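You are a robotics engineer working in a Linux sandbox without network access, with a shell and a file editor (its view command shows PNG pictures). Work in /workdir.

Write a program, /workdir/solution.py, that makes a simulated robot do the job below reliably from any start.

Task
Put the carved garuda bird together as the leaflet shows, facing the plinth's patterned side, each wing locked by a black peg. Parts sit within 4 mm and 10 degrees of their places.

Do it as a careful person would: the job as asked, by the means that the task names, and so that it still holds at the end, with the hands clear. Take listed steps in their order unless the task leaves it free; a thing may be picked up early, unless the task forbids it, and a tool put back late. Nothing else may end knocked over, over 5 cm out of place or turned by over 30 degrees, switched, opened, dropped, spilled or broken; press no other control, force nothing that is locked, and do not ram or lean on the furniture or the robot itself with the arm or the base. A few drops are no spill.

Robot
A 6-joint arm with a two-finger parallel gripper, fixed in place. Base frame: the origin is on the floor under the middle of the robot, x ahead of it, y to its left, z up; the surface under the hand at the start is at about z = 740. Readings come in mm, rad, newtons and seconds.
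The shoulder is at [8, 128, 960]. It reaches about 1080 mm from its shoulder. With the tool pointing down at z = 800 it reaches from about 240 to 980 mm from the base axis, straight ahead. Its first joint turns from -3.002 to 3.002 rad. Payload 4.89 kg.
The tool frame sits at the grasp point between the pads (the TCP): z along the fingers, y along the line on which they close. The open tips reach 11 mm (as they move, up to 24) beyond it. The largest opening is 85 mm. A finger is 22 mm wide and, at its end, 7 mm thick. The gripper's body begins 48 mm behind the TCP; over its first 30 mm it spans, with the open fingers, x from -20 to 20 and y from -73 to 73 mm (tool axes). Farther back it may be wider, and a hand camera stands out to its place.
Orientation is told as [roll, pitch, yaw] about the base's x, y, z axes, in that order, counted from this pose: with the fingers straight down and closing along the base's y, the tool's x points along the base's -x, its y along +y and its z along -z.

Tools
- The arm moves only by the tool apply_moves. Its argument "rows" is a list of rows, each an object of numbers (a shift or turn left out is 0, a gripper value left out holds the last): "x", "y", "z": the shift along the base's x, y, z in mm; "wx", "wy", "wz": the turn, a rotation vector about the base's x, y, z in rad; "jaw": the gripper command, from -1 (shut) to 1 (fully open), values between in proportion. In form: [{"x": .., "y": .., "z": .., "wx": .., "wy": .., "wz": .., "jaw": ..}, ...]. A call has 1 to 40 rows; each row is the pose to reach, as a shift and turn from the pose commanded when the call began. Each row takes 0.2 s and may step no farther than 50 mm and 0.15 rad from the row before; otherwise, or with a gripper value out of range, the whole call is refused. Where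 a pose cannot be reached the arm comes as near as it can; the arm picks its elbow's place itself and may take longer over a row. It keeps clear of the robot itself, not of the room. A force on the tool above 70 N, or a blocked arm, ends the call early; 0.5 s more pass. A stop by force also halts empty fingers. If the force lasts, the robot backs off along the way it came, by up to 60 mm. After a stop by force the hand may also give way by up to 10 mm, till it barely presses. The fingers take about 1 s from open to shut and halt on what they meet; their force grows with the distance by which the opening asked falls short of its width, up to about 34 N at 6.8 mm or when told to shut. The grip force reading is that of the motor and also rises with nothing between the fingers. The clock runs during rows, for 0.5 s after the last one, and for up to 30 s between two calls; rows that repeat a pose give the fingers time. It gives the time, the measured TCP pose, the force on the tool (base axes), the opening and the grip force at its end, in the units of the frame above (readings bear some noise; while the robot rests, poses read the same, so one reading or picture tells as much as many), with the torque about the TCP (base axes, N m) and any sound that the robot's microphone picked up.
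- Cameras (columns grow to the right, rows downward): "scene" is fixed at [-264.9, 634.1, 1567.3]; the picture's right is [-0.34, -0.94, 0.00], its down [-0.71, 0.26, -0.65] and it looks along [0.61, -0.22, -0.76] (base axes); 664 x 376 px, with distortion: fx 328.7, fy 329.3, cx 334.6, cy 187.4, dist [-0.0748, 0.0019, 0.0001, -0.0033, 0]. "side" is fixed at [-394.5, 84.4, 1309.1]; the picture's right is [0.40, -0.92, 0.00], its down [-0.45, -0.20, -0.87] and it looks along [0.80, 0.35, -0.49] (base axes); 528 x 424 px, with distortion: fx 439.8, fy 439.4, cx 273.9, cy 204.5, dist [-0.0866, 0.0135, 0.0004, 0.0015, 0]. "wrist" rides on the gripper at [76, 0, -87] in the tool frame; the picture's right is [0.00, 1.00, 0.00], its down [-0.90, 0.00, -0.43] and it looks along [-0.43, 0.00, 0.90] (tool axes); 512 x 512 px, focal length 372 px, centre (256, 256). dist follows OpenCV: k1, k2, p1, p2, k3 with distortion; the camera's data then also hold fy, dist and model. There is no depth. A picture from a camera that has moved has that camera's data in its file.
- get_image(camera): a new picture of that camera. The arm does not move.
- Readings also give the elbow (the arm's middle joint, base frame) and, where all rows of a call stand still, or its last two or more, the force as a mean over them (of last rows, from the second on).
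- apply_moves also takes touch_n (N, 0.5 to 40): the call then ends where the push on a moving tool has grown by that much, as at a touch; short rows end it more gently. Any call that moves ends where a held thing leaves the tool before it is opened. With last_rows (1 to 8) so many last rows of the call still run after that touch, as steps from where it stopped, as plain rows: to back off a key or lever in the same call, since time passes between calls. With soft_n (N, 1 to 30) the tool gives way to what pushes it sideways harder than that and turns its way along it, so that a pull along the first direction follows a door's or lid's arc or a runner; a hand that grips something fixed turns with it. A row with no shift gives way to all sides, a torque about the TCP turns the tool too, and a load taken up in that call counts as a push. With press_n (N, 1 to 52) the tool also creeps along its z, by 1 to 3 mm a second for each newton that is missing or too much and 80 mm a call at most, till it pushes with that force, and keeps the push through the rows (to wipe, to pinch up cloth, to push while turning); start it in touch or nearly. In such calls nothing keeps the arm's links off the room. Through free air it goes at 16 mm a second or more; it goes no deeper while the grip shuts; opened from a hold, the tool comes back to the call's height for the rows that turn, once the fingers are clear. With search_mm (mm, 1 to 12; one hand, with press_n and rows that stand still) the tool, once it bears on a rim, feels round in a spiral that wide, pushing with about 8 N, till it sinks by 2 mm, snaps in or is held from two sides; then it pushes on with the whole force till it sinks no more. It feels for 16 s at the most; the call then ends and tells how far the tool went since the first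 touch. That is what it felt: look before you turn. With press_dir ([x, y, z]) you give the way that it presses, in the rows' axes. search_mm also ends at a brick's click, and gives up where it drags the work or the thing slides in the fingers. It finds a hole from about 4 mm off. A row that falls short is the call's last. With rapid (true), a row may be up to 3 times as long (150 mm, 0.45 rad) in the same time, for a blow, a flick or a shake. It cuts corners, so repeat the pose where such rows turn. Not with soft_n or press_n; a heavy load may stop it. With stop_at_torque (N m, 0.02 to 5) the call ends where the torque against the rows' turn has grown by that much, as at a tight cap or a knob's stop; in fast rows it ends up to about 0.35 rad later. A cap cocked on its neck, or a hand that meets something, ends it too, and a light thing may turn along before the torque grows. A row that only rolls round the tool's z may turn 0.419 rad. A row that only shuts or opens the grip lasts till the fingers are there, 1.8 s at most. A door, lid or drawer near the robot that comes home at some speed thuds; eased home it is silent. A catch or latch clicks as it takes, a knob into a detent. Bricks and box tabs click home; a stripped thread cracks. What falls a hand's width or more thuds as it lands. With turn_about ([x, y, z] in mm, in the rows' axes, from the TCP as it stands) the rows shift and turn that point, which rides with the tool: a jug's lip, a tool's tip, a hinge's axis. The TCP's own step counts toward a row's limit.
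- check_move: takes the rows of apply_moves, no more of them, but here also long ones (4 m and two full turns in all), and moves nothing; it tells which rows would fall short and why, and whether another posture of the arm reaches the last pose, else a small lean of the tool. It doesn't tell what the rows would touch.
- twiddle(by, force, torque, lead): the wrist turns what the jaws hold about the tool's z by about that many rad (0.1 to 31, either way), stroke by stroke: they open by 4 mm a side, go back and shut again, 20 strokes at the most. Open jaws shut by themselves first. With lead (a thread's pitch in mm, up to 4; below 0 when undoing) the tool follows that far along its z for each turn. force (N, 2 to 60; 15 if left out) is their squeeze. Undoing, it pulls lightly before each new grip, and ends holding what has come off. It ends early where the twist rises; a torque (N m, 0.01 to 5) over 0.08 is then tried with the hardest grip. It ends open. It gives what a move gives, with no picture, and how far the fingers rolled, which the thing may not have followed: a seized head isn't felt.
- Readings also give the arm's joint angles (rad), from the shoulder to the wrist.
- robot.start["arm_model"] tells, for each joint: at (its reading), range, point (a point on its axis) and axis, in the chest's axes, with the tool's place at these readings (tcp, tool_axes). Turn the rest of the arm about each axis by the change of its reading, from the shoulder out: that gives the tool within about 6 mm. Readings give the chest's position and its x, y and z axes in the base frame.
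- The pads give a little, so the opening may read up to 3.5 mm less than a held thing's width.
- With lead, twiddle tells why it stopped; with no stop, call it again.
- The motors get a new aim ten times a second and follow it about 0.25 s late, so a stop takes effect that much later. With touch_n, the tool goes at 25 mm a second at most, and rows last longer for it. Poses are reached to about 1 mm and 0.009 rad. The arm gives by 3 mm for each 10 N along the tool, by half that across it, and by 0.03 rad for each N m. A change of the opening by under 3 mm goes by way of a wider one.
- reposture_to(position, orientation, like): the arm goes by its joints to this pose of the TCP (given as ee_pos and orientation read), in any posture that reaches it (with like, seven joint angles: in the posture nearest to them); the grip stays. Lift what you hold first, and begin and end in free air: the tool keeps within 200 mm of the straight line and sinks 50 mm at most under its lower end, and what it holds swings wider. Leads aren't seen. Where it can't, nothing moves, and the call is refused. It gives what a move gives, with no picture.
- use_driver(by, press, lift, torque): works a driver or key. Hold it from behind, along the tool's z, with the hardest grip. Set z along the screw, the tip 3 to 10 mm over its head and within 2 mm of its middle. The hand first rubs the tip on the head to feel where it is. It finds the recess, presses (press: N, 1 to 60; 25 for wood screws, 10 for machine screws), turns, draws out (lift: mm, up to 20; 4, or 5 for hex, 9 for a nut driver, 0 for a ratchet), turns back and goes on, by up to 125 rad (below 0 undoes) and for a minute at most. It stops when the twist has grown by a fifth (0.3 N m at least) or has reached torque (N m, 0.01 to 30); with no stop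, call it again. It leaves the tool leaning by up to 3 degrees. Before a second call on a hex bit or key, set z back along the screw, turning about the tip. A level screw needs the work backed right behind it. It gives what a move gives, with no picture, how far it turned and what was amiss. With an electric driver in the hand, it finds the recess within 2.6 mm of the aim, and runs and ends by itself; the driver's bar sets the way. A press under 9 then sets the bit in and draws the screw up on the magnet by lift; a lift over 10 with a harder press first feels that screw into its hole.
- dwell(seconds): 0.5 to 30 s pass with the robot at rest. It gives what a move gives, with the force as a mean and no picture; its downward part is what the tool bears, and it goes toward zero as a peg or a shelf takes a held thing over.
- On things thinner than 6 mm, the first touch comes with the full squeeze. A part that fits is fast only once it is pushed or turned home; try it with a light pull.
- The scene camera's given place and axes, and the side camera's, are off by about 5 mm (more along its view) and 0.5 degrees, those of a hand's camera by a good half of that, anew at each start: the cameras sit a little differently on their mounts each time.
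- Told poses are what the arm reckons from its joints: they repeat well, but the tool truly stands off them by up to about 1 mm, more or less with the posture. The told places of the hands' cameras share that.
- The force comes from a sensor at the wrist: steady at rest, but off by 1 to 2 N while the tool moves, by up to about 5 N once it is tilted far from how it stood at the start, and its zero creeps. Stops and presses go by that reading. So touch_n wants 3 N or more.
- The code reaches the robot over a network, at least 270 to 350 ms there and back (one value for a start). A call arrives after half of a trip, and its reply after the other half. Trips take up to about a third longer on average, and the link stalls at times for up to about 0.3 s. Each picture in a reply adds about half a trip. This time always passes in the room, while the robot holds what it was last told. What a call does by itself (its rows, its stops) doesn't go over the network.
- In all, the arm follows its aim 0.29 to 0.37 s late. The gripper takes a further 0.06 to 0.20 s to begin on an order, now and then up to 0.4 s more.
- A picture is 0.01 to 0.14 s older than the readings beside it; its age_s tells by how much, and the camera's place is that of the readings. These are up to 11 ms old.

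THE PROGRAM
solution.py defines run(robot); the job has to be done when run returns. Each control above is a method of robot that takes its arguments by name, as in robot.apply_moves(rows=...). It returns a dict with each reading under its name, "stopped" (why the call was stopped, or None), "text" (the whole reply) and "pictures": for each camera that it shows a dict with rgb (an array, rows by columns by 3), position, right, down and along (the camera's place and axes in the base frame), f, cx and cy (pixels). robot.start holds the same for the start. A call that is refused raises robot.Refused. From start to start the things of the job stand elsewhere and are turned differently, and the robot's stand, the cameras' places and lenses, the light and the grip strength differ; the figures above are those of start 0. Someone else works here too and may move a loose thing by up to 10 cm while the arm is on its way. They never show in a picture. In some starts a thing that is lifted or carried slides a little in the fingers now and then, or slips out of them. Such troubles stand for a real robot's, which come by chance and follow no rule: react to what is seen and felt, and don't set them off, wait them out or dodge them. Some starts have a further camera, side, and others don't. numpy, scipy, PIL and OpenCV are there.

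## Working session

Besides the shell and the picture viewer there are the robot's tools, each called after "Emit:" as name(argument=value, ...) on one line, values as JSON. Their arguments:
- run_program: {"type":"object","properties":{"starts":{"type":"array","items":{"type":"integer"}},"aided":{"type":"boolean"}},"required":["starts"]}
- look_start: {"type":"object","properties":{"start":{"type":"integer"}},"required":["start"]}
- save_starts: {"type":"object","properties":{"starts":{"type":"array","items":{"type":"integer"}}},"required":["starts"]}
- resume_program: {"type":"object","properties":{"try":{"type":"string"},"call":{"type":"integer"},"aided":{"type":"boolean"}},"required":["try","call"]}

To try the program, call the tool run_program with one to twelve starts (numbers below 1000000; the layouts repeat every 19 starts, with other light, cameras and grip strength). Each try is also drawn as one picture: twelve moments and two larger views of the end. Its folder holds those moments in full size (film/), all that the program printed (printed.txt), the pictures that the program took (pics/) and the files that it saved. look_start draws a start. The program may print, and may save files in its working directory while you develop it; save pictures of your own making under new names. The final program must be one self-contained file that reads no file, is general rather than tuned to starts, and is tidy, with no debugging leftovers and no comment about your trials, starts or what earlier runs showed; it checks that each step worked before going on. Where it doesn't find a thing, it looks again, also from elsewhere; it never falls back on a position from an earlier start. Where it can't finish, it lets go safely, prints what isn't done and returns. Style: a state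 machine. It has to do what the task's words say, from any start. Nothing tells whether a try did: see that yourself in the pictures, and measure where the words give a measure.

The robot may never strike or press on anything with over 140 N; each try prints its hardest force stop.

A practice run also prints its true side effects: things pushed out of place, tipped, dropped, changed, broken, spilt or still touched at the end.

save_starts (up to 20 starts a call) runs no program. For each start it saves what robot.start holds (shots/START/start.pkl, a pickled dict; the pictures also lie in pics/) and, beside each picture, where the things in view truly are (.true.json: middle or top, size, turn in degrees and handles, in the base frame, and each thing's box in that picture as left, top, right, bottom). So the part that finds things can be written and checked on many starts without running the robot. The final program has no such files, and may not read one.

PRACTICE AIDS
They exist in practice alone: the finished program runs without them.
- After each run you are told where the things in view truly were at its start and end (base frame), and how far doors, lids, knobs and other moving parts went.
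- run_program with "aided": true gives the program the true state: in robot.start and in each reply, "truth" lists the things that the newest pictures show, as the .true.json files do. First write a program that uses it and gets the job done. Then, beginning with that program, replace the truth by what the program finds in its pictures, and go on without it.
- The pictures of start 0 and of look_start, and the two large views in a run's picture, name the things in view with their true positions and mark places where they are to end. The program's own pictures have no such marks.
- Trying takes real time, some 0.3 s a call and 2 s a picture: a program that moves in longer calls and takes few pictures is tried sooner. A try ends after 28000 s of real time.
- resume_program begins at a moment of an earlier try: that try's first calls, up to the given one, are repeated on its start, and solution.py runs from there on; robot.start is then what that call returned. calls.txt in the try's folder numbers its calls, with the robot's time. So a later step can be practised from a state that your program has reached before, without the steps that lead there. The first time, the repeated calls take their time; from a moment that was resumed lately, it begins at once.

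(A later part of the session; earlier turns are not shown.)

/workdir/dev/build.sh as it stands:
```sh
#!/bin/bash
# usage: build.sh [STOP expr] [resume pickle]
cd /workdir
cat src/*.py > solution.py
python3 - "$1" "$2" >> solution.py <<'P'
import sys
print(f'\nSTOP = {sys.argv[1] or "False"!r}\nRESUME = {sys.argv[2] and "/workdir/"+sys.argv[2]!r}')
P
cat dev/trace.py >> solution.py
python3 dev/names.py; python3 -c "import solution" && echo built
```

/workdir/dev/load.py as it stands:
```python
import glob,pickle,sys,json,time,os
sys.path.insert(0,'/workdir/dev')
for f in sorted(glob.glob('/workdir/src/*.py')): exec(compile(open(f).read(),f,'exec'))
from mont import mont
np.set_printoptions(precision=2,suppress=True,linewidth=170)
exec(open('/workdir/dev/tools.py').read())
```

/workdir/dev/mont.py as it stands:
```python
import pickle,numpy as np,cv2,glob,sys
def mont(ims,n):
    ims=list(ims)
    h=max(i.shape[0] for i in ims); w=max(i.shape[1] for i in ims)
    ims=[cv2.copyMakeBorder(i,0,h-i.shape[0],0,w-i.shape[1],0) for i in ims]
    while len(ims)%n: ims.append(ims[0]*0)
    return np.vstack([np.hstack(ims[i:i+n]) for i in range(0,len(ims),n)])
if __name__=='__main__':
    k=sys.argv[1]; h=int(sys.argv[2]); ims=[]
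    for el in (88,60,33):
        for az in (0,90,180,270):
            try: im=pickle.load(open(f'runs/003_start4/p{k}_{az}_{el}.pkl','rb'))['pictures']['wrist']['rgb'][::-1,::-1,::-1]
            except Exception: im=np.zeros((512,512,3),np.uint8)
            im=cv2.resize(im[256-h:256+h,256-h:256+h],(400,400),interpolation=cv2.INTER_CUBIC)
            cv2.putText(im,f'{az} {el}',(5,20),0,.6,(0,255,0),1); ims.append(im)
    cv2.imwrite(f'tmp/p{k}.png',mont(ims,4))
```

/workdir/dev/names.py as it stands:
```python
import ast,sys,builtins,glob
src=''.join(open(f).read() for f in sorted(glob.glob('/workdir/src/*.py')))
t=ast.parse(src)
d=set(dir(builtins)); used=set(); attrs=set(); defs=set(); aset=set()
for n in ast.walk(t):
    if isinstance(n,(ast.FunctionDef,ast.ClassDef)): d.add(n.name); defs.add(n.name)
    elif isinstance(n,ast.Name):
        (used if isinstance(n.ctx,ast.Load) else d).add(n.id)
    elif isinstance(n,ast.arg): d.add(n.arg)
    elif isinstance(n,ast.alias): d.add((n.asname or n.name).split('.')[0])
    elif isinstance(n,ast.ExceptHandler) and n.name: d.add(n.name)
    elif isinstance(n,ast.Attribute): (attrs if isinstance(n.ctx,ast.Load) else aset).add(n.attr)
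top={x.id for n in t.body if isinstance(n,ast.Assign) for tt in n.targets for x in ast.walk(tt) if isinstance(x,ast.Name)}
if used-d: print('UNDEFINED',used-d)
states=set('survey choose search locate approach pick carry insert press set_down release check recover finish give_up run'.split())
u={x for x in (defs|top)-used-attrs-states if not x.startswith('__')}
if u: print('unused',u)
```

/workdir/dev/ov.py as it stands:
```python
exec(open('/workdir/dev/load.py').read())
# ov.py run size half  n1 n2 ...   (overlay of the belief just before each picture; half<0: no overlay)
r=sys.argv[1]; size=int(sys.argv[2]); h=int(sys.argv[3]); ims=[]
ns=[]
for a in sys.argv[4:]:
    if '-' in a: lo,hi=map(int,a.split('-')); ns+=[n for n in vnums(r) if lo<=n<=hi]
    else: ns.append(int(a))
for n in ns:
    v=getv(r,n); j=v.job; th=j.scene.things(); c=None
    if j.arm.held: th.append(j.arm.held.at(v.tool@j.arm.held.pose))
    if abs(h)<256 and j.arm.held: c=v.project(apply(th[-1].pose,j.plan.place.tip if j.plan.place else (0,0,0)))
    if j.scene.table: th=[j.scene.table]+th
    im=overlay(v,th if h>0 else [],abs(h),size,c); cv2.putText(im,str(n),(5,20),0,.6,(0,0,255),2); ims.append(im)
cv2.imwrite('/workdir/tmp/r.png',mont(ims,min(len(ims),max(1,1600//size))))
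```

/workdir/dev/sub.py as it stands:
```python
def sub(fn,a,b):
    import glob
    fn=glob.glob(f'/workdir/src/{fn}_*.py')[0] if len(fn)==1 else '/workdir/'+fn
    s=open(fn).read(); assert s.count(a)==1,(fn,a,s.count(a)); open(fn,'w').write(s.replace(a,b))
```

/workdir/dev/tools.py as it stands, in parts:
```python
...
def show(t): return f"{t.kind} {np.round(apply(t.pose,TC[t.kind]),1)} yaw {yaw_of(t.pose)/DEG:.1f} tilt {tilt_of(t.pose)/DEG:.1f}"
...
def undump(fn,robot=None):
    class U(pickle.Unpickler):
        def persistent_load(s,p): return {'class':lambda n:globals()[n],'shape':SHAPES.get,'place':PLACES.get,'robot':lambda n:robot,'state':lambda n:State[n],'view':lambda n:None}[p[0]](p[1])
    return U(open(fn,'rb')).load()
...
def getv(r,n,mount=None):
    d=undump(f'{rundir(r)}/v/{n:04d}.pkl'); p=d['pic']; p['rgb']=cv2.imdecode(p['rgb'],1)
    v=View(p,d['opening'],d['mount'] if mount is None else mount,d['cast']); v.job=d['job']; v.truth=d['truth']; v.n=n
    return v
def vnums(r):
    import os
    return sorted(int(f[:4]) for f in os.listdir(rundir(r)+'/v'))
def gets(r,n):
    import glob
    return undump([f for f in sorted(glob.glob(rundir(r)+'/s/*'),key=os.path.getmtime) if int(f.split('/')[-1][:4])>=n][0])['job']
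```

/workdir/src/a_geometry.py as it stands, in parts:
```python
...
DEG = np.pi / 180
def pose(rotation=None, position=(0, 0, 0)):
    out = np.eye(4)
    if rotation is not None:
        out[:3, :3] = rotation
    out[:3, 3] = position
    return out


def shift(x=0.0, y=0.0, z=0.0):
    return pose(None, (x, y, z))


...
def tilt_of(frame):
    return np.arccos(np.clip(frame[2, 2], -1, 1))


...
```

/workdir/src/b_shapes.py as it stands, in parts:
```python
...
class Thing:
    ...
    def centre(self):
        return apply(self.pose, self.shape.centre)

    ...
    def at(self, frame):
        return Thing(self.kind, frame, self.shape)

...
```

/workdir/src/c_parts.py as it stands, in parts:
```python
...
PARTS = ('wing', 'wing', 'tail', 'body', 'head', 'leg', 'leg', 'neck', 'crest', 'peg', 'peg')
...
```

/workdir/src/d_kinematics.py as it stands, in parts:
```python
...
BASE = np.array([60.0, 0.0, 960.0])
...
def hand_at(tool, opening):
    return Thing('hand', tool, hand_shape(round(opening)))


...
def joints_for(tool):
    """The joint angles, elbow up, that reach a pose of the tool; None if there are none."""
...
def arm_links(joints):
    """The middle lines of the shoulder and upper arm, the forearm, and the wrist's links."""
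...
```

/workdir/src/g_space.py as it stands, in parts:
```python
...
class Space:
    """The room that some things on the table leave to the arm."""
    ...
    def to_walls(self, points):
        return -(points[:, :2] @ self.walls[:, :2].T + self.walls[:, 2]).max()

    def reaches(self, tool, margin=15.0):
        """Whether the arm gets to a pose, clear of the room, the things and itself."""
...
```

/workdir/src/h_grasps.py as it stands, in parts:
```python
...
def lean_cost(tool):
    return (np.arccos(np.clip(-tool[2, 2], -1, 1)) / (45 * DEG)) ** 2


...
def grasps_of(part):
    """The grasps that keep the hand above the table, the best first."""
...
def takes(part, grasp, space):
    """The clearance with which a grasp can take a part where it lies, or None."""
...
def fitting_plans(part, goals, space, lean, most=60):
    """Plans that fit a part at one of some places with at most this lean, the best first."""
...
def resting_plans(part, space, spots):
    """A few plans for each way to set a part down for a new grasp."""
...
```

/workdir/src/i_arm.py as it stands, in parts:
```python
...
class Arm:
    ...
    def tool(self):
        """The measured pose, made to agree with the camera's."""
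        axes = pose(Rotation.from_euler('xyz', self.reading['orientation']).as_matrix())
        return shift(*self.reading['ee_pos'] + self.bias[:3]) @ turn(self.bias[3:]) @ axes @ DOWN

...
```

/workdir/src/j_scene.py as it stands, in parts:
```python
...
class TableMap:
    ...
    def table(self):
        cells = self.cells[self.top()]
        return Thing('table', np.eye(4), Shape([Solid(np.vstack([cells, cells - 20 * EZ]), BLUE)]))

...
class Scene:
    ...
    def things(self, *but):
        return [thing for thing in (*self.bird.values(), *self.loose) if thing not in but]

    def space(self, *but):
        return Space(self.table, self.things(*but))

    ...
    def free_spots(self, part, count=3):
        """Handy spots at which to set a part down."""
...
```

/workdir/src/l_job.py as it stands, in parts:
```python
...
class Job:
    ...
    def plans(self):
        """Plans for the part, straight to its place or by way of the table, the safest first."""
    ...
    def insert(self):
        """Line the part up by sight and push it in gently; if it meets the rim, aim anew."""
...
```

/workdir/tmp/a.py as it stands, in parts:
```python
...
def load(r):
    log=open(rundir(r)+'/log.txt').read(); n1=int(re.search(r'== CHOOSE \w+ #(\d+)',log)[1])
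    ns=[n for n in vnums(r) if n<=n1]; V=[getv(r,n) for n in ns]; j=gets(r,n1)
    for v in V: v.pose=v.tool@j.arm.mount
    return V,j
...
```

View /workdir/tmp/r.png

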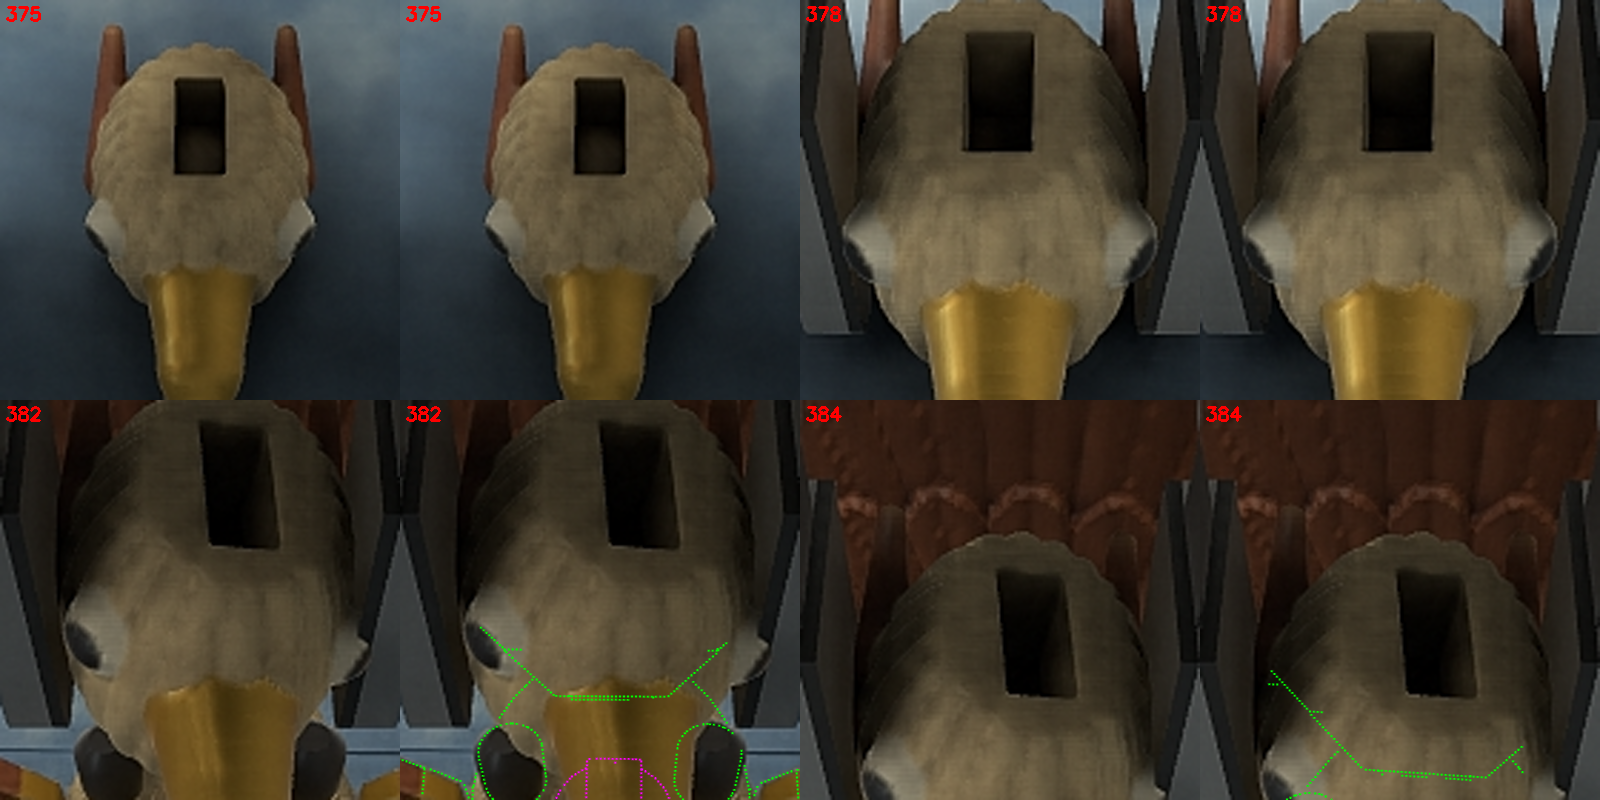

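```bash
cd /workdir && python3 dev/t18.py 023_start2 271 023_start2 295; cat > tmp/b.py <<'P'
exec(open('/workdir/dev/load.py').read())
j=gets('023_start2',271); print([show(t) for t in j.scene.loose]); sp=j.scene.space(j.part); p=j.part
for g in grasps_of(p)[:40:2]:
    T=p.pose@g.frame; print(g.width,round(g.cost,1),T[:3,2],joints_for(T),sp.reaches(T),sp.reaches(T@shift(z=-45)),takes(p,g,sp))
P
python3 tmp/b.py
```

```text
023_start2 peg [323.7 367.9 746.4] yaw -113.8 tilt 89.9 196 reach 160 clear 176 takes 133
023_start2 peg [321.6 365.9 745.6] yaw -26.4 tilt 83.1 119 reach 106 clear 105 takes 92
['wing holder [764.5 451.8 753. ] yaw -5.7 tilt 0.0', 'leg holder [180.8 553.9 751. ] yaw -6.4 tilt 0.0', 'leaflet [441.1 786.6 872.5] yaw -10.9 tilt 0.0', 'tail [670.1 410.2 806.9] yaw -6.2 tilt 0.3', 'head [568.6 341.2 755.9] yaw 67.4 tilt 0.1', 'neck [146.7 362.2 768.1] yaw 63.5 tilt 0.2', 'crest [253.6 508.2 780.4] yaw 177.0 tilt 57.7', 'peg [ 12.4 459.5 747.4] yaw 57.6 tilt 90.3', 'peg [323.7 367.9 746.4] yaw -113.8 tilt 89.9']
12 1.0 [-0. -0. -1.] [ 0.63  0.34  2.33  2.68  1.57 -0.51] True True 6.0
12 1.2 [-0. -0. -1.] [ 0.63  0.34  2.35  2.68  1.57 -0.52] True True 6.0
12 1.2 [-0. -0. -1.] [0.64 0.35 2.32 2.67 1.57 2.64] True True 6.0
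12 1.3 [ 0.11  0.23 -0.97] [0.55 0.36 2.51 3.09 1.43 2.56] True True 6.0
12 1.3 [-0.11 -0.24 -0.97] [ 0.7   0.41  2.14  2.31  1.68 -0.43] True True 6.0
12 1.5 [-0. -0. -1.] [ 0.62  0.33  2.35  2.68  1.57 -0.52] True True 6.0
12 1.5 [-0. -0. -1.] [0.64 0.35 2.31 2.67 1.57 2.64] True True 6.0
12 1.6 [ 0.11  0.23 -0.97] [0.55 0.36 2.5  3.08 1.43 2.57] True True 6.0
12 1.6 [-0.11 -0.24 -0.97] [ 0.7   0.4   2.15  2.31  1.68 -0.43] True True 6.0
12 1.9 [ 0.21  0.45 -0.87] [ 0.43  0.51  2.66  3.58  1.24 -0.64] True False None
12 1.9 [-0.21 -0.46 -0.86] [ 0.75  0.52  1.94  1.97  1.77 -0.35] True True 6.0
12 2.5 [ 0.29  0.64 -0.71] None False False None
12 2.5 [-0.29 -0.64 -0.71] [ 0.78  0.67  1.73  1.64  1.82 -0.26] False False None
12 3.0 [-0. -0. -1.] [ 0.63  0.34  2.33  2.67  1.57 -0.51] True True 6.0
12 3.1 [ 0.11  0.23 -0.97] [ 0.54  0.35  2.52  3.09  1.42 -0.59] True True 6.0
12 3.1 [-0.11 -0.24 -0.97] [ 0.7   0.41  2.13  2.3   1.68 -0.43] True True 6.0
12 3.3 [ 0.36  0.79 -0.5 ] None False False None
12 5.0 [-0. -0. -1.] [ 0.62  0.32  2.36  2.68  1.57 -0.52] True True 6.0
12 5.0 [-0. -0. -1.] [0.64 0.35 2.31 2.66 1.57 2.64] True True 6.0
12 5.1 [ 0.11  0.23 -0.97] [0.55 0.35 2.5  3.07 1.43 2.57] True True 6.0
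```

```bash
cd /workdir && cat > tmp/e.py <<'P'
import sys; sys.path.insert(0,'/workdir/dev')
from sub import sub
sub('l',"""        for lean in (62 * DEG, 96 * DEG):
            yield from fitting_plans(part, goals, space, lean)[:12]
            if part in scene.loose:
                detours = detours or resting_plans(part, space, scene.free_spots(part))
            yield from (plan for plan in detours if fitting_plans(part.at(plan.goal), goals, space, lean, 1))
""","""        for lean, later_leans in ((62, (47, 62)), (96, (96,))):
            yield from fitting_plans(part, goals, space, lean * DEG)[:12]
            if part in scene.loose:
                detours = detours or resting_plans(part, space, scene.free_spots(part))
            yield from (plan for later, plan in itertools.product(later_leans, detours)
                        if fitting_plans(part.at(plan.goal), goals, space, later * DEG, 1))
""")
sub('h',"""        chosen += plans[::2]
    return chosen
""","""        chosen += plans[::2]
    return sorted(chosen, key=lambda plan: round(2 * tilt_of(plan.goal) + lean_cost(plan.goal @ plan.grasp.frame)))
""")
sub('l',"""            return getattr(self, state.name.lower())()
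        except Mishap as mishap:
            print(f'{state.name}: {mishap}')
""","""            return getattr(self, state.name.lower())()
        except Mishap as mishap:
            print(f'{state.name}: {mishap}')
            if isinstance(mishap, Dropped):
                self.scene.lost.append(self.arm.let_go())
""")
sub('l',"""        part, arm.held = arm.held.at(arm.tool @ arm.held.pose), None
""","""        part = arm.let_go()
""")
sub('l',"""        if arm.held and arm.opening > 2:
            if plan.place""","""        if arm.held:
            if plan.place""")
sub('l',"""        dropped, arm.held = arm.held, None
        if dropped:
            scene.lost.append(dropped.at(arm.tool @ dropped.pose))
""","")
sub('l',"""            if arm.held and arm.opening > 2:
                spot""","""            if arm.held:
                spot""")
sub('i',"""    def look(self, touching=False):""","""    def let_go(self):
        \"\"\"Count the held part as held no more; gives it where the hand has it.\"\"\"
        part, self.held = self.held.at(self.tool @ self.held.pose), None
        return part

    def look(self, touching=False):""")
P
python3 tmp/e.py; dev/build.sh "job.setbacks>7"
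```

```text
unused {'shove'}
built
```

Emit:
run_program(starts=[8,10,11,13,14,16], aided=true)

```text
start 8: the program ran to its end; ended at 861 s after 464 calls; force stops 0; side effects: none; picture: runs/024_start8/film.png
truly, at the start (base frame, mm): bird plinth middle [432.0, 392.0, 754.0], turned 8.0 degrees; carved bird body middle [312.0, 229.0, 768.0], turned 164.0 degrees; bird leg middle [404.0, 194.0, 780.0], turned 109.0 degrees; carved wing middle [715.0, 355.0, 793.0], turned 179.0 degrees; black locking peg middle [310.0, 488.0, 746.0], turned -130.0 degrees; bird leg middle [7.0, 337.0, 780.0], turned -46.0 degrees; carved wing middle [812.0, 258.0, 793.0], turned -1.0 degrees; black locking peg middle [152.0, 377.0, 767.0], turned -9.0 degrees; fan-shaped tail middle [662.0, 256.0, 807.0], turned -1.0 degrees; bird neck middle [240.0, 305.0, 768.0], turned 142.0 degrees; beaked bird head middle [578.0, 205.0, 756.0], turned -79.0 degrees; red crest middle [251.0, 361.0, 773.0], turned -9.0 degrees; leg holder middle [184.0, 415.0, 751.0], turned -9.0 degrees; bird leaflet middle [486.0, 621.0, 873.0], turned -15.0 degrees
truly, at the end (base frame, mm): bird plinth middle [432.0, 392.0, 754.0], turned 8.0 degrees; carved bird body middle [431.0, 399.0, 846.0], turned 8.0 degrees; bird leg middle [447.0, 394.0, 791.0], turned 7.0 degrees; carved wing middle [358.0, 394.0, 885.0], turned -173.0 degrees; black locking peg middle [412.0, 400.0, 865.0], turned 96.0 degrees; bird leg middle [417.0, 389.0, 791.0], turned 7.0 degrees; carved wing middle [503.0, 412.0, 885.0], turned 8.0 degrees; black locking peg middle [448.0, 406.0, 865.0], turned -30.0 degrees; fan-shaped tail middle [427.0, 425.0, 915.0], turned 7.0 degrees;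 bird neck middle [434.0, 379.0, 889.0], turned 95.0 degrees; beaked bird head middle [435.0, 370.0, 922.0], turned 8.0 degrees; red crest middle [434.0, 380.0, 949.0], turned 98.0 degrees; bird leaflet middle [486.0, 621.0, 873.0], turned -15.0 degrees; leg holder middle [184.0, 415.0, 751.0], turned -9.0 degrees; wing holder middle [753.0, 304.0, 753.0], turned -1.0 degrees
END DONE undone [] clock 860.9 cpu 118 real 668 MB 247

start 10: the program ran to its end; ended at 840 s after 433 calls; force stops 0; side effects: none; picture: runs/024_start10/film.png
truly, at the start (base frame, mm): bird plinth middle [623.0, -45.0, 754.0], turned -50.0 degrees; carved bird body middle [414.0, -43.0, 768.0], turned -115.0 degrees; bird leg middle [554.0, 279.0, 780.0], turned 76.0 degrees; carved wing middle [847.0, -225.0, 793.0], turned 134.0 degrees; black locking peg middle [379.0, 202.0, 768.0], turned 49.0 degrees; bird leg middle [329.0, 332.0, 780.0], turned -37.0 degrees; carved wing middle [848.0, -362.0, 793.0], turned -46.0 degrees; black locking peg middle [344.0, 78.0, 746.0], turned 29.0 degrees; fan-shaped tail middle [740.0, -259.0, 807.0], turned -46.0 degrees; bird neck middle [303.0, 208.0, 768.0], turned 48.0 degrees; beaked bird head middle [485.0, -146.0, 756.0], turned 5.0 degrees; red crest middle [521.0, 77.0, 773.0], turned -46.0 degrees; leg holder middle [499.0, 161.0, 751.0], turned -46.0 degrees; wing holder middle [839.0, -288.0, 753.0], turned -46.0 degrees
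truly, at the end (base frame, mm): bird plinth middle [623.0, -45.0, 754.0], turned -50.0 degrees; carved bird body middle [628.0, -41.0, 846.0], turned -50.0 degrees; bird leg middle [632.0, -57.0, 791.0], turned -50.0 degrees; carved wing middle [678.0, -94.0, 885.0], turned -50.0 degrees; black locking peg middle [620.0, -24.0, 865.0], turned 28.0 degrees; bird leg middle [613.0, -33.0, 791.0], turned -50.0 degrees; carved wing middle [584.0, 18.0, 885.0], turned 130.0 degrees; black locking peg middle [643.0, -52.0, 865.0], turned 166.0 degrees; fan-shaped tail middle [648.0, -24.0, 915.0], turned -51.0 degrees; bird neck middle [613.0, -53.0, 889.0], turned 130.0 degrees; beaked bird head middle [605.0, -59.0, 922.0], turned -50.0 degrees; red crest middle [613.0, -53.0, 949.0], turned 40.0 degrees; bird leaflet middle [850.0, 114.0, 873.0], turned -54.0 degrees; leg holder middle [499.0, 161.0, 751.0], turned -46.0 degrees; wing holder middle [839.0, -288.0, 753.0], turned -46.0 degrees
END DONE undone [] clock 839.6 cpu 110 real 654 MB 248

start 11: the program ran to its end; ended at 801 s after 407 calls; force stops 0; side effects: none; picture: runs/024_start11/film.png
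truly, at the start (base frame, mm): bird plinth middle [492.0, 356.0, 754.0], turned 132.0 degrees; carved bird body middle [351.0, 292.0, 768.0], turned 80.0 degrees; bird leg middle [227.0, 652.0, 780.0], turned 162.0 degrees; carved wing middle [806.0, 471.0, 793.0], turned 170.0 degrees; black locking peg middle [277.0, 402.0, 746.0], turned -90.0 degrees; bird leg middle [250.0, 340.0, 780.0], turned -135.0 degrees; carved wing middle [887.0, 360.0, 793.0], turned -10.0 degrees; black locking peg middle [191.0, 407.0, 746.0], turned -100.0 degrees; fan-shaped tail middle [739.0, 381.0, 807.0], turned -10.0 degrees; bird neck middle [420.0, 481.0, 768.0], turned -87.0 degrees; beaked bird head middle [646.0, 311.0, 756.0], turned 122.0 degrees; red crest middle [294.0, 487.0, 773.0], turned 2.0 degrees; bird leaflet middle [555.0, 699.0, 873.0], turned -10.0 degrees; leg holder middle [217.0, 527.0, 751.0], turned 2.0 degrees
truly, at the end (base frame, mm): bird plinth middle [492.0, 356.0, 754.0], turned 132.0 degrees; carved bird body middle [486.0, 352.0, 846.0], turned 133.0 degrees; bird leg middle [482.0, 368.0, 791.0], turned 132.0 degrees; carved wing middle [433.0, 402.0, 885.0], turned 133.0 degrees; black locking peg middle [471.0, 362.0, 865.0], turned 34.0 degrees; bird leg middle [502.0, 346.0, 791.0], turned 133.0 degrees; carved wing middle [533.0, 296.0, 885.0], turned -47.0 degrees; black locking peg middle [496.0, 336.0, 865.0], turned -172.0 degrees; fan-shaped tail middle [467.0, 334.0, 915.0], turned -47.0 degrees; bird neck middle [501.0, 366.0, 889.0], turned -139.0 degrees; beaked bird head middle [507.0, 373.0, 922.0], turned 133.0 degrees; red crest middle [500.0, 366.0, 949.0], turned 43.0 degrees; bird leaflet middle [555.0, 699.0,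 873.0], turned -10.0 degrees; wing holder middle [836.0, 415.0, 753.0], turned -10.0 degrees; leg holder middle [217.0, 527.0, 751.0], turned 2.0 degrees
END DONE undone [] clock 800.8 cpu 116 real 634 MB 241

start 13: the program ran to its end; ended at 1037 s after 528 calls; force stops 0; side effects: none; picture: runs/024_start13/film.png
truly, at the start (base frame, mm): bird plinth middle [405.0, 552.0, 754.0], turned -9.0 degrees; carved bird body middle [330.0, 398.0, 768.0], turned 136.0 degrees; bird leg middle [35.0, 419.0, 780.0], turned 116.0 degrees; carved wing middle [646.0, 514.0, 793.0], turned -179.0 degrees; black locking peg middle [-63.0, 756.0, 746.0], turned -93.0 degrees; bird leg middle [-25.0, 598.0, 780.0], turned 136.0 degrees; carved wing middle [747.0, 421.0, 793.0], turned 1.0 degrees; black locking peg middle [12.0, 497.0, 746.0], turned -100.0 degrees; fan-shaped tail middle [598.0, 413.0, 807.0], turned 1.0 degrees; bird neck middle [171.0, 446.0, 751.0], turned 174.0 degrees; beaked bird head middle [502.0, 371.0, 756.0], turned -173.0 degrees; red crest middle [232.0, 544.0, 773.0], turned -13.0 degrees; leg holder middle [168.0, 603.0, 751.0], turned -13.0 degrees
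truly, at the end (base frame, mm): bird plinth middle [405.0, 552.0, 754.0], turned -9.0 degrees; carved bird body middle [407.0, 559.0, 846.0], turned -10.0 degrees; bird leg middle [391.0, 555.0, 791.0], turned -9.0 degrees; carved wing middle [336.0, 576.0, 885.0], turned 170.0 degrees; black locking peg middle [426.0, 560.0, 865.0], turned 161.0 degrees; bird leg middle [420.0, 550.0, 791.0], turned -10.0 degrees; carved wing middle [480.0, 551.0, 885.0], turned -10.0 degrees; black locking peg middle [390.0, 566.0, 865.0], turned 79.0 degrees; fan-shaped tail middle [412.0, 585.0, 915.0], turned -9.0 degrees; bird neck middle [404.0, 540.0, 889.0], turned -12.0 degrees; beaked bird head middle [402.0, 531.0, 922.0], turned -9.0 degrees; red crest middle [404.0, 540.0, 949.0], turned 81.0 degrees; leg holder middle [168.0, 603.0, 751.0], turned -13.0 degrees; bird leaflet middle [419.0, 825.0, 873.0], turned -12.0 degrees; wing holder middle [687.0, 465.0, 753.0], turned 1.0 degrees
END DONE undone [] clock 1036.7 cpu 127 real 774 MB 262

start 14: the program ran to its end; ended at 853 s after 443 calls; force stops 1, the hardest at 70 N; side effects: none; picture: runs/024_start14/film.png
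truly, at the start (base frame, mm): bird plinth middle [577.0, 54.0, 754.0], turned -54.0 degrees; carved bird body middle [404.0, 8.0, 768.0], turned -11.0 degrees; bird leg middle [331.0, 94.0, 780.0], turned 172.0 degrees; carved wing middle [828.0, -120.0, 793.0], turned 118.0 degrees; black locking peg middle [247.0, 363.0, 746.0], turned 135.0 degrees; bird leg middle [453.0, 421.0, 780.0], turned 84.0 degrees; carved wing middle [791.0, -252.0, 793.0], turned -62.0 degrees; black locking peg middle [560.0, 370.0, 746.0], turned -133.0 degrees; fan-shaped tail middle [716.0, -122.0, 807.0], turned -62.0 degrees; bird neck middle [246.0, 183.0, 768.0], turned 65.0 degrees; beaked bird head middle [541.0, -113.0, 756.0], turned -150.0 degrees; red crest middle [462.0, 130.0, 773.0], turned -47.0 degrees; leg holder middle [442.0, 214.0, 751.0], turned -47.0 degrees
truly, at the end (base frame, mm): bird plinth middle [580.0, 51.0, 754.0], turned -54.0 degrees; carved bird body middle [586.0, 55.0, 846.0], turned -56.0 degrees; bird leg middle [571.0, 63.0, 791.0], turned -54.0 degrees; carved wing middle [630.0, -4.0, 885.0], turned -56.0 degrees; black locking peg middle [599.0, 42.0, 865.0], turned 52.0 degrees; bird leg middle [589.0, 38.0, 791.0], turned -54.0 degrees; carved wing middle [547.0, 117.0, 885.0], turned 126.0 degrees; black locking peg middle [579.0, 73.0, 865.0], turned 46.0 degrees; fan-shaped tail middle [608.0, 69.0, 915.0], turned -55.0 degrees; bird neck middle [569.0, 43.0, 889.0], turned 123.0 degrees; beaked bird head middle [562.0, 38.0, 922.0], turned -55.0 degrees; red crest middle [570.0, 43.0, 949.0], turned 36.0 degrees; leg holder middle [442.0, 214.0, 751.0], turned -47.0 degrees; bird leaflet middle [796.0, 211.0, 873.0], turned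 -56.0 degrees
END DONE undone [] clock 852.4 cpu 108 real 637 MB 248

start 16: the program ran to its end; ended at 911 s after 466 calls; force stops 0; side effects: none; picture: runs/024_start16/film.png
truly, at the start (base frame, mm): bird plinth middle [441.0, 517.0, 754.0], turned -9.0 degrees; carved bird body middle [272.0, 367.0, 768.0], turned -23.0 degrees; bird leg middle [94.0, 403.0, 780.0], turned -105.0 degrees; carved wing middle [644.0, 491.0, 793.0], turned -175.0 degrees; black locking peg middle [31.0, 558.0, 759.0], turned -9.0 degrees; bird leg middle [230.0, 713.0, 753.0], turned -23.0 degrees; carved wing middle [750.0, 404.0, 793.0], turned 5.0 degrees; black locking peg middle [25.0, 465.0, 746.0], turned -13.0 degrees; fan-shaped tail middle [601.0, 387.0, 807.0], turned 5.0 degrees; bird neck middle [161.0, 753.0, 768.0], turned -25.0 degrees; beaked bird head middle [463.0, 316.0, 756.0], turned 61.0 degrees; red crest middle [222.0, 545.0, 773.0], turned -9.0 degrees; wing holder middle [687.0, 444.0, 753.0], turned 5.0 degrees
truly, at the end (base frame, mm): bird plinth middle [441.0, 517.0, 754.0], turned -9.0 degrees; carved bird body middle [442.0, 524.0, 846.0], turned -9.0 degrees; bird leg middle [456.0, 515.0, 791.0], turned -9.0 degrees; carved wing middle [371.0, 540.0, 885.0], turned 171.0 degrees; black locking peg middle [461.0, 525.0, 865.0], turned -20.0 degrees; bird leg middle [426.0, 519.0, 791.0], turned -9.0 degrees; carved wing middle [515.0, 516.0, 885.0], turned -10.0 degrees; black locking peg middle [425.0, 531.0, 865.0], turned 23.0 degrees; fan-shaped tail middle [447.0, 550.0, 915.0], turned -9.0 degrees; bird neck middle [440.0, 504.0, 889.0], turned -9.0 degrees; beaked bird head middle [438.0, 495.0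, 922.0], turned -9.0 degrees; red crest middle [439.0, 505.0, 949.0], turned 81.0 degrees; bird leaflet middle [473.0, 779.0, 873.0], turned -10.0 degrees; leg holder middle [155.0, 599.0, 751.0], turned -9.0 degrees; wing holder middle [687.0, 444.0, 753.0], turned 5.0 degrees
END DONE undone [] clock 910.4 cpu 113 real 675 MB 272
```

```bash
cd /workdir; dev/sm 024
```

```text
## 024_start10: END DONE undone [] clock 839.6 cpu 110 real 654 MB 248
 #169 wing press 1; #202 wing press 1; #230 SET_DOWN peg;
## 024_start11: END DONE undone [] clock 800.8 cpu 116 real 634 MB 241
 #167 wing press 1; #200 wing press 1;
## 024_start13: END DONE undone [] clock 1036.7 cpu 127 real 774 MB 262
 #121 LOCATE: the body is not where it was; #122 SEARCH body; #172 LOCATE: the wing is not where it was; #173 SEARCH wing; #205 wing press 1; #238 wing press 1; #266 SET_DOWN peg; #289 SET_DOWN peg; #345 SET_DOWN peg; #368 peg sights 7; #439 neck sights 5;
## 024_start14: END DONE undone [] clock 852.4 cpu 108 real 637 MB 248
  missing ['plinth', 'wing holder', 'leg holder', 'leaflet', 'wing', 'wing', 'tail', 'body', 'head', 'leg', 'leg', 'neck', 'crest', 'peg', 'peg']
 #22 SURVEY: stopped in row 13: the force on the tool passed its limit at 70 N (the readings are from after t; #187 wing press 1; #221 wing press 1; #238 wing press 1;
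## 024_start16: END DONE undone [] clock 910.4 cpu 113 real 675 MB 272
 #82 SET_DOWN leg; #203 wing press 1; #236 wing press 1; #264 SET_DOWN peg;
## 024_start8: END DONE undone [] clock 860.9 cpu 118 real 668 MB 247
  missing ['plinth', 'wing holder', 'leg holder', 'leaflet', 'wing', 'wing', 'tail', 'body', 'head', 'leg', 'leg', 'neck', 'crest', 'peg', 'peg']
 #28 SURVEY: the arm fell short of its aim; #192 wing press 1; #225 wing press 1; #235 SEARCH wing; #262 SET_DOWN peg;
```

```bash
cd /workdir && W=330 dev/lg 024_start14 0 26 "move|look|check|^[A-Z]+:"; W=330 dev/lg 024_start8 18 31 "move|look|check|^[A-Z]+:"; W=330 dev/lg 021_start2 104 110 "move|look|check|^[A-Z]+:"; python3 dev/ov.py 024_start14 320 -256 0-27; sed -n 20,25p runs/024_start14/calls.txt | cut -c1-400
```

```text
 #1 move 3 [ 0. 0. 20.1] j9.0 tNone -> [486.6, -88.4, 1090.2] F[-0.4, 0.4, 0.4] w85.1 
 #2 look eye [ 410. -89. 1177.]
 #4 move 14 [ 265.9 -211.2 -11.1] j1.0 tNone -> [752.5, -299.4, 1078.8] F[-1.6, 0.9, 0.2] w85.1 
 #5 look eye [ 701. -300. 1182.]
 #7 move 13 [-296.2 405.9 0.3] j1.0 tNone -> [456.3, 105.9, 1079.1] F[-0.8, -0.6, 1.1] w85.1 
 #8 look eye [ 413. 81. 1184.]
 #10 move 7 [ 4.3 234.5 -0.1] j1.0 tNone -> [460.7, 340.6, 1079.0] F[-1.2, -0.9, 0.1] w85.1 
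 #11 look eye [ 425. 304. 1184.]
 #13 move 20 [ 463.7 -174. -0.2] j1.0 tNone -> [924.1, 166.5, 1078.5] F[-0.4, -0.4, -0.5] w85.1 
 #14 look eye [ 967. 141. 1183.]
 #16 move 15 [-417. 441.2 0.3] j1.0 tNone -> [507.2, 607.9, 1079.5] F[0.3, 0.8, 0.4] w85.1 
 #17 look eye [ 556. 621. 1183.]
 #19 move 8 [-240.2 -180. -0.1] j1.0 tNone -> [267.1, 428.0, 1078.7] F[0.7, 0.8, -0.3] w85.1 
 #20 look eye [ 316. 441. 1183.]
 #22 move 13 [480.7 112.6 0.3] j1.0 tNone -> [720.7, 534.2, 1080.1] F[-0.3, 0.1, 0.9] w85.1 row 13: the force on the tool passed its limit at 70 N (the readings are from after the stop); the commanded pose is now the measured one stops so far:1, the hardest at 70 N stopped in row 13:the force on the tool passed its limit at 70 N
SURVEY: row 13: the force on the tool passed its limit at 70 N (the readings are from after the stop); the commanded pose is now the measured one
 #23 move 6 [-8. -0.2 28.9] j9.0 t15 -> [712.5, 534.5, 1108.6] F[0.1, 0.4, -0.6] w85.1 stops so far:1, the hardest at 70 N
 #24 move 2 [0. 0. 0.] j9.0 tNone -> [712.3, 534.6, 1108.8] F[0.0, 1.0, -0.1] w85.1 stops so far:1, the hardest at 70 N
 #25 look eye [ 763. 534. 1212.]
 #19 move 9 [-187.2 289.6 -1.7] j1.0 tNone -> [600.2, 676.3, 1077.8] F[0.2, -2.1, -2.5] w85.1 
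 #20 look eye [ 600. 705. 1190.]
 #22 move 14 [ 264. -483.3 1.4] j1.0 tNone -> [864.2, 192.5, 1079.5] F[0.3, 0.0, -1.0] w85.1 
 #23 look eye [ 908. 219. 1184.]
 #25 move 10 [-165.9 369. -1.8] j1.0 tNone -> [697.7, 562.3, 1076.9] F[0.8, -1.1, -2.4] w85.1 
 #26 look eye [ 712. 587. 1189.]
 #28 move 16 [-567. 295.4 0.3] j1.0 tNone -> [132.2, 854.8, 1081.2] F[4.6, -15.8, 0.4] w85.1 
SURVEY: the arm fell short of its aim
 #29 move 6 [ 3.6 -13.4 26.6] j9.0 t15 -> [135.3, 843.8, 1104.6] F[0.3, -2.0, -1.7] w85.1 
 #30 move 2 [0. 0. 0.] j9.0 tNone -> [135.2, 843.8, 1104.5] F[0.7, -2.0, -1.7] w85.1 
 #31 look eye [ 128. 871. 1217.]
 #104 move 13 [128.6 516.7 -19.9] j1.0 tNone -> [275.7, 937.1, 1058.5] F[0.2, 2.3, 2.4] w85.2 
 #105 look eye [ 276. 935. 1177.]
 #107 move 40 [-130.1 -4.7 88.9] j1.0 tNone -> [145.9, 932.3, 1148.3] F[0.3, 3.2, 1.6] w85.2 
 #108 move 13 [-26. 90. -88.7] j1.0 tNone -> [125.0, 1014.1, 1070.4] F[4.9, -40.0, 12.3] w86.5 
SEARCH: the arm fell short of its aim
 #109 move 6 [ 0. -19.5 22.8] j9.0 t15 -> [120.3, 1003.3, 1081.9] F[0.2, 3.5, 1.5] w85.2 
 #110 move 3 [0. 0. 8.1] j9.0 tNone -> [120.4, 1003.1, 1090.0] F[0.3, 2.9, 1.5] w85.2 
20 29.0 s get_image
21 29.6 s check_move
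22 33.1 s apply_moves
23 35.3 s apply_moves
24 36.7 s apply_moves
25 37.0 s get_image
```

View /workdir/runs/024_start14/film.png

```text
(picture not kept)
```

```bash
cd /workdir && cat > tmp/b.py <<'P'
exec(open('/workdir/dev/load.py').read())
ims=[]
for r,n0,n1,p in (('024_start14',22,25,(747,540,1079)),('024_start8',28,31,(132,855,1081)),('021_start2',108,111,(125,1014,1070))):
    j=gets(r,n0); v=getv(r,n1); T=pose(v.tool[:3,:3],p); sp=Space(j.scene.table,[])
    print(r,'hand',sp.to_walls(hand_at(T,85).vertices),'wrist',sp.to_walls(arm_links(joints_for(T))[4:].reshape(-1,3)))
for d in sorted(glob.glob('/workdir/runs/02[34]*')):
    r=os.path.basename(d); j=gets(r,80); ch=j.lookout.chart
    im=np.zeros((*ch.seen.shape,3),np.uint8); im[ch.seen>0]=90; im[ch.blue>.3*ch.seen]=(200,80,0); im=cv2.resize(im,None,fx=2.5,fy=2.5,interpolation=0)
    px=lambda p:np.round((np.atleast_2d(p)[:,:2]-BASE[:2]+1205)/4).astype(np.int32)
    cv2.polylines(im,[cv2.convexHull(px(j.scene.table.vertices))],True,(0,255,255))
    for t in j.scene.things(): cv2.polylines(im,[cv2.convexHull(px(t.vertices))],True,(255,255,255))
    sp=Space(j.scene.table,[]); w=[]
    for n in vnums(r):
        dd=undump(f'{d}/v/{n:04d}.pkl'); T=dd['job'].arm.tool; h=hand_at(T,85).vertices; w.append((round(sp.to_walls(h)),n))
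        if n<45: cv2.polylines(im,[cv2.convexHull(px(h))],True,(0,0,255))
    print(r,sorted(w)[:5],[x for x in sorted(w) if x[1]>70][:3],'parts',round(min(sp.to_walls(t.centre[None]) for t in j.scene.loose if t.kind in PARTS)))
    ims.append(im[::-1][0:450,200:600])
cv2.imwrite('tmp/r.png',mont(ims,4))
P
python3 tmp/b.py
```

```text
024_start14 hand -38.873249180376206 wrist 83.96628063421474
024_start8 hand -19.509682870868346 wrist 124.72181479471317
021_start2 hand -7.1508532244413345 wrist 154.34816175396202
023_start2 [(50, 33), (53, 14), (90, 17), (108, 23), (115, 30)] [(123, 329), (137, 332), (139, 212)] parts 222
023_start7 [(-7, 23), (38, 276), (44, 279), (52, 20), (60, 35)] [(38, 276), (44, 279), (61, 282)] parts 198
024_start10 [(-17, 38), (2, 26), (47, 23), (66, 17), (99, 14)] [(115, 87), (121, 188), (122, 90)] parts 229
024_start11 [(40, 29), (104, 14), (105, 11), (105, 20), (105, 26)] [(170, 183), (180, 222), (182, 192)] parts 234
024_start13 [(-19, 23), (13, 32), (33, 330), (33, 333), (42, 267)] [(33, 330), (33, 333), (42, 267)] parts 153
024_start14 [(-7, 25), (7, 40), (39, 46), (43, 14), (69, 17)] [(118, 292), (130, 295), (142, 260)] parts 245
024_start16 [(38, 17), (51, 96), (52, 93), (59, 32), (74, 99)] [(51, 96), (52, 93), (74, 99)] parts 274
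024_start8 [(-4, 31), (33, 58), (43, 279), (63, 282), (68, 270)] [(43, 279), (63, 282), (68, 270)] parts 232
```

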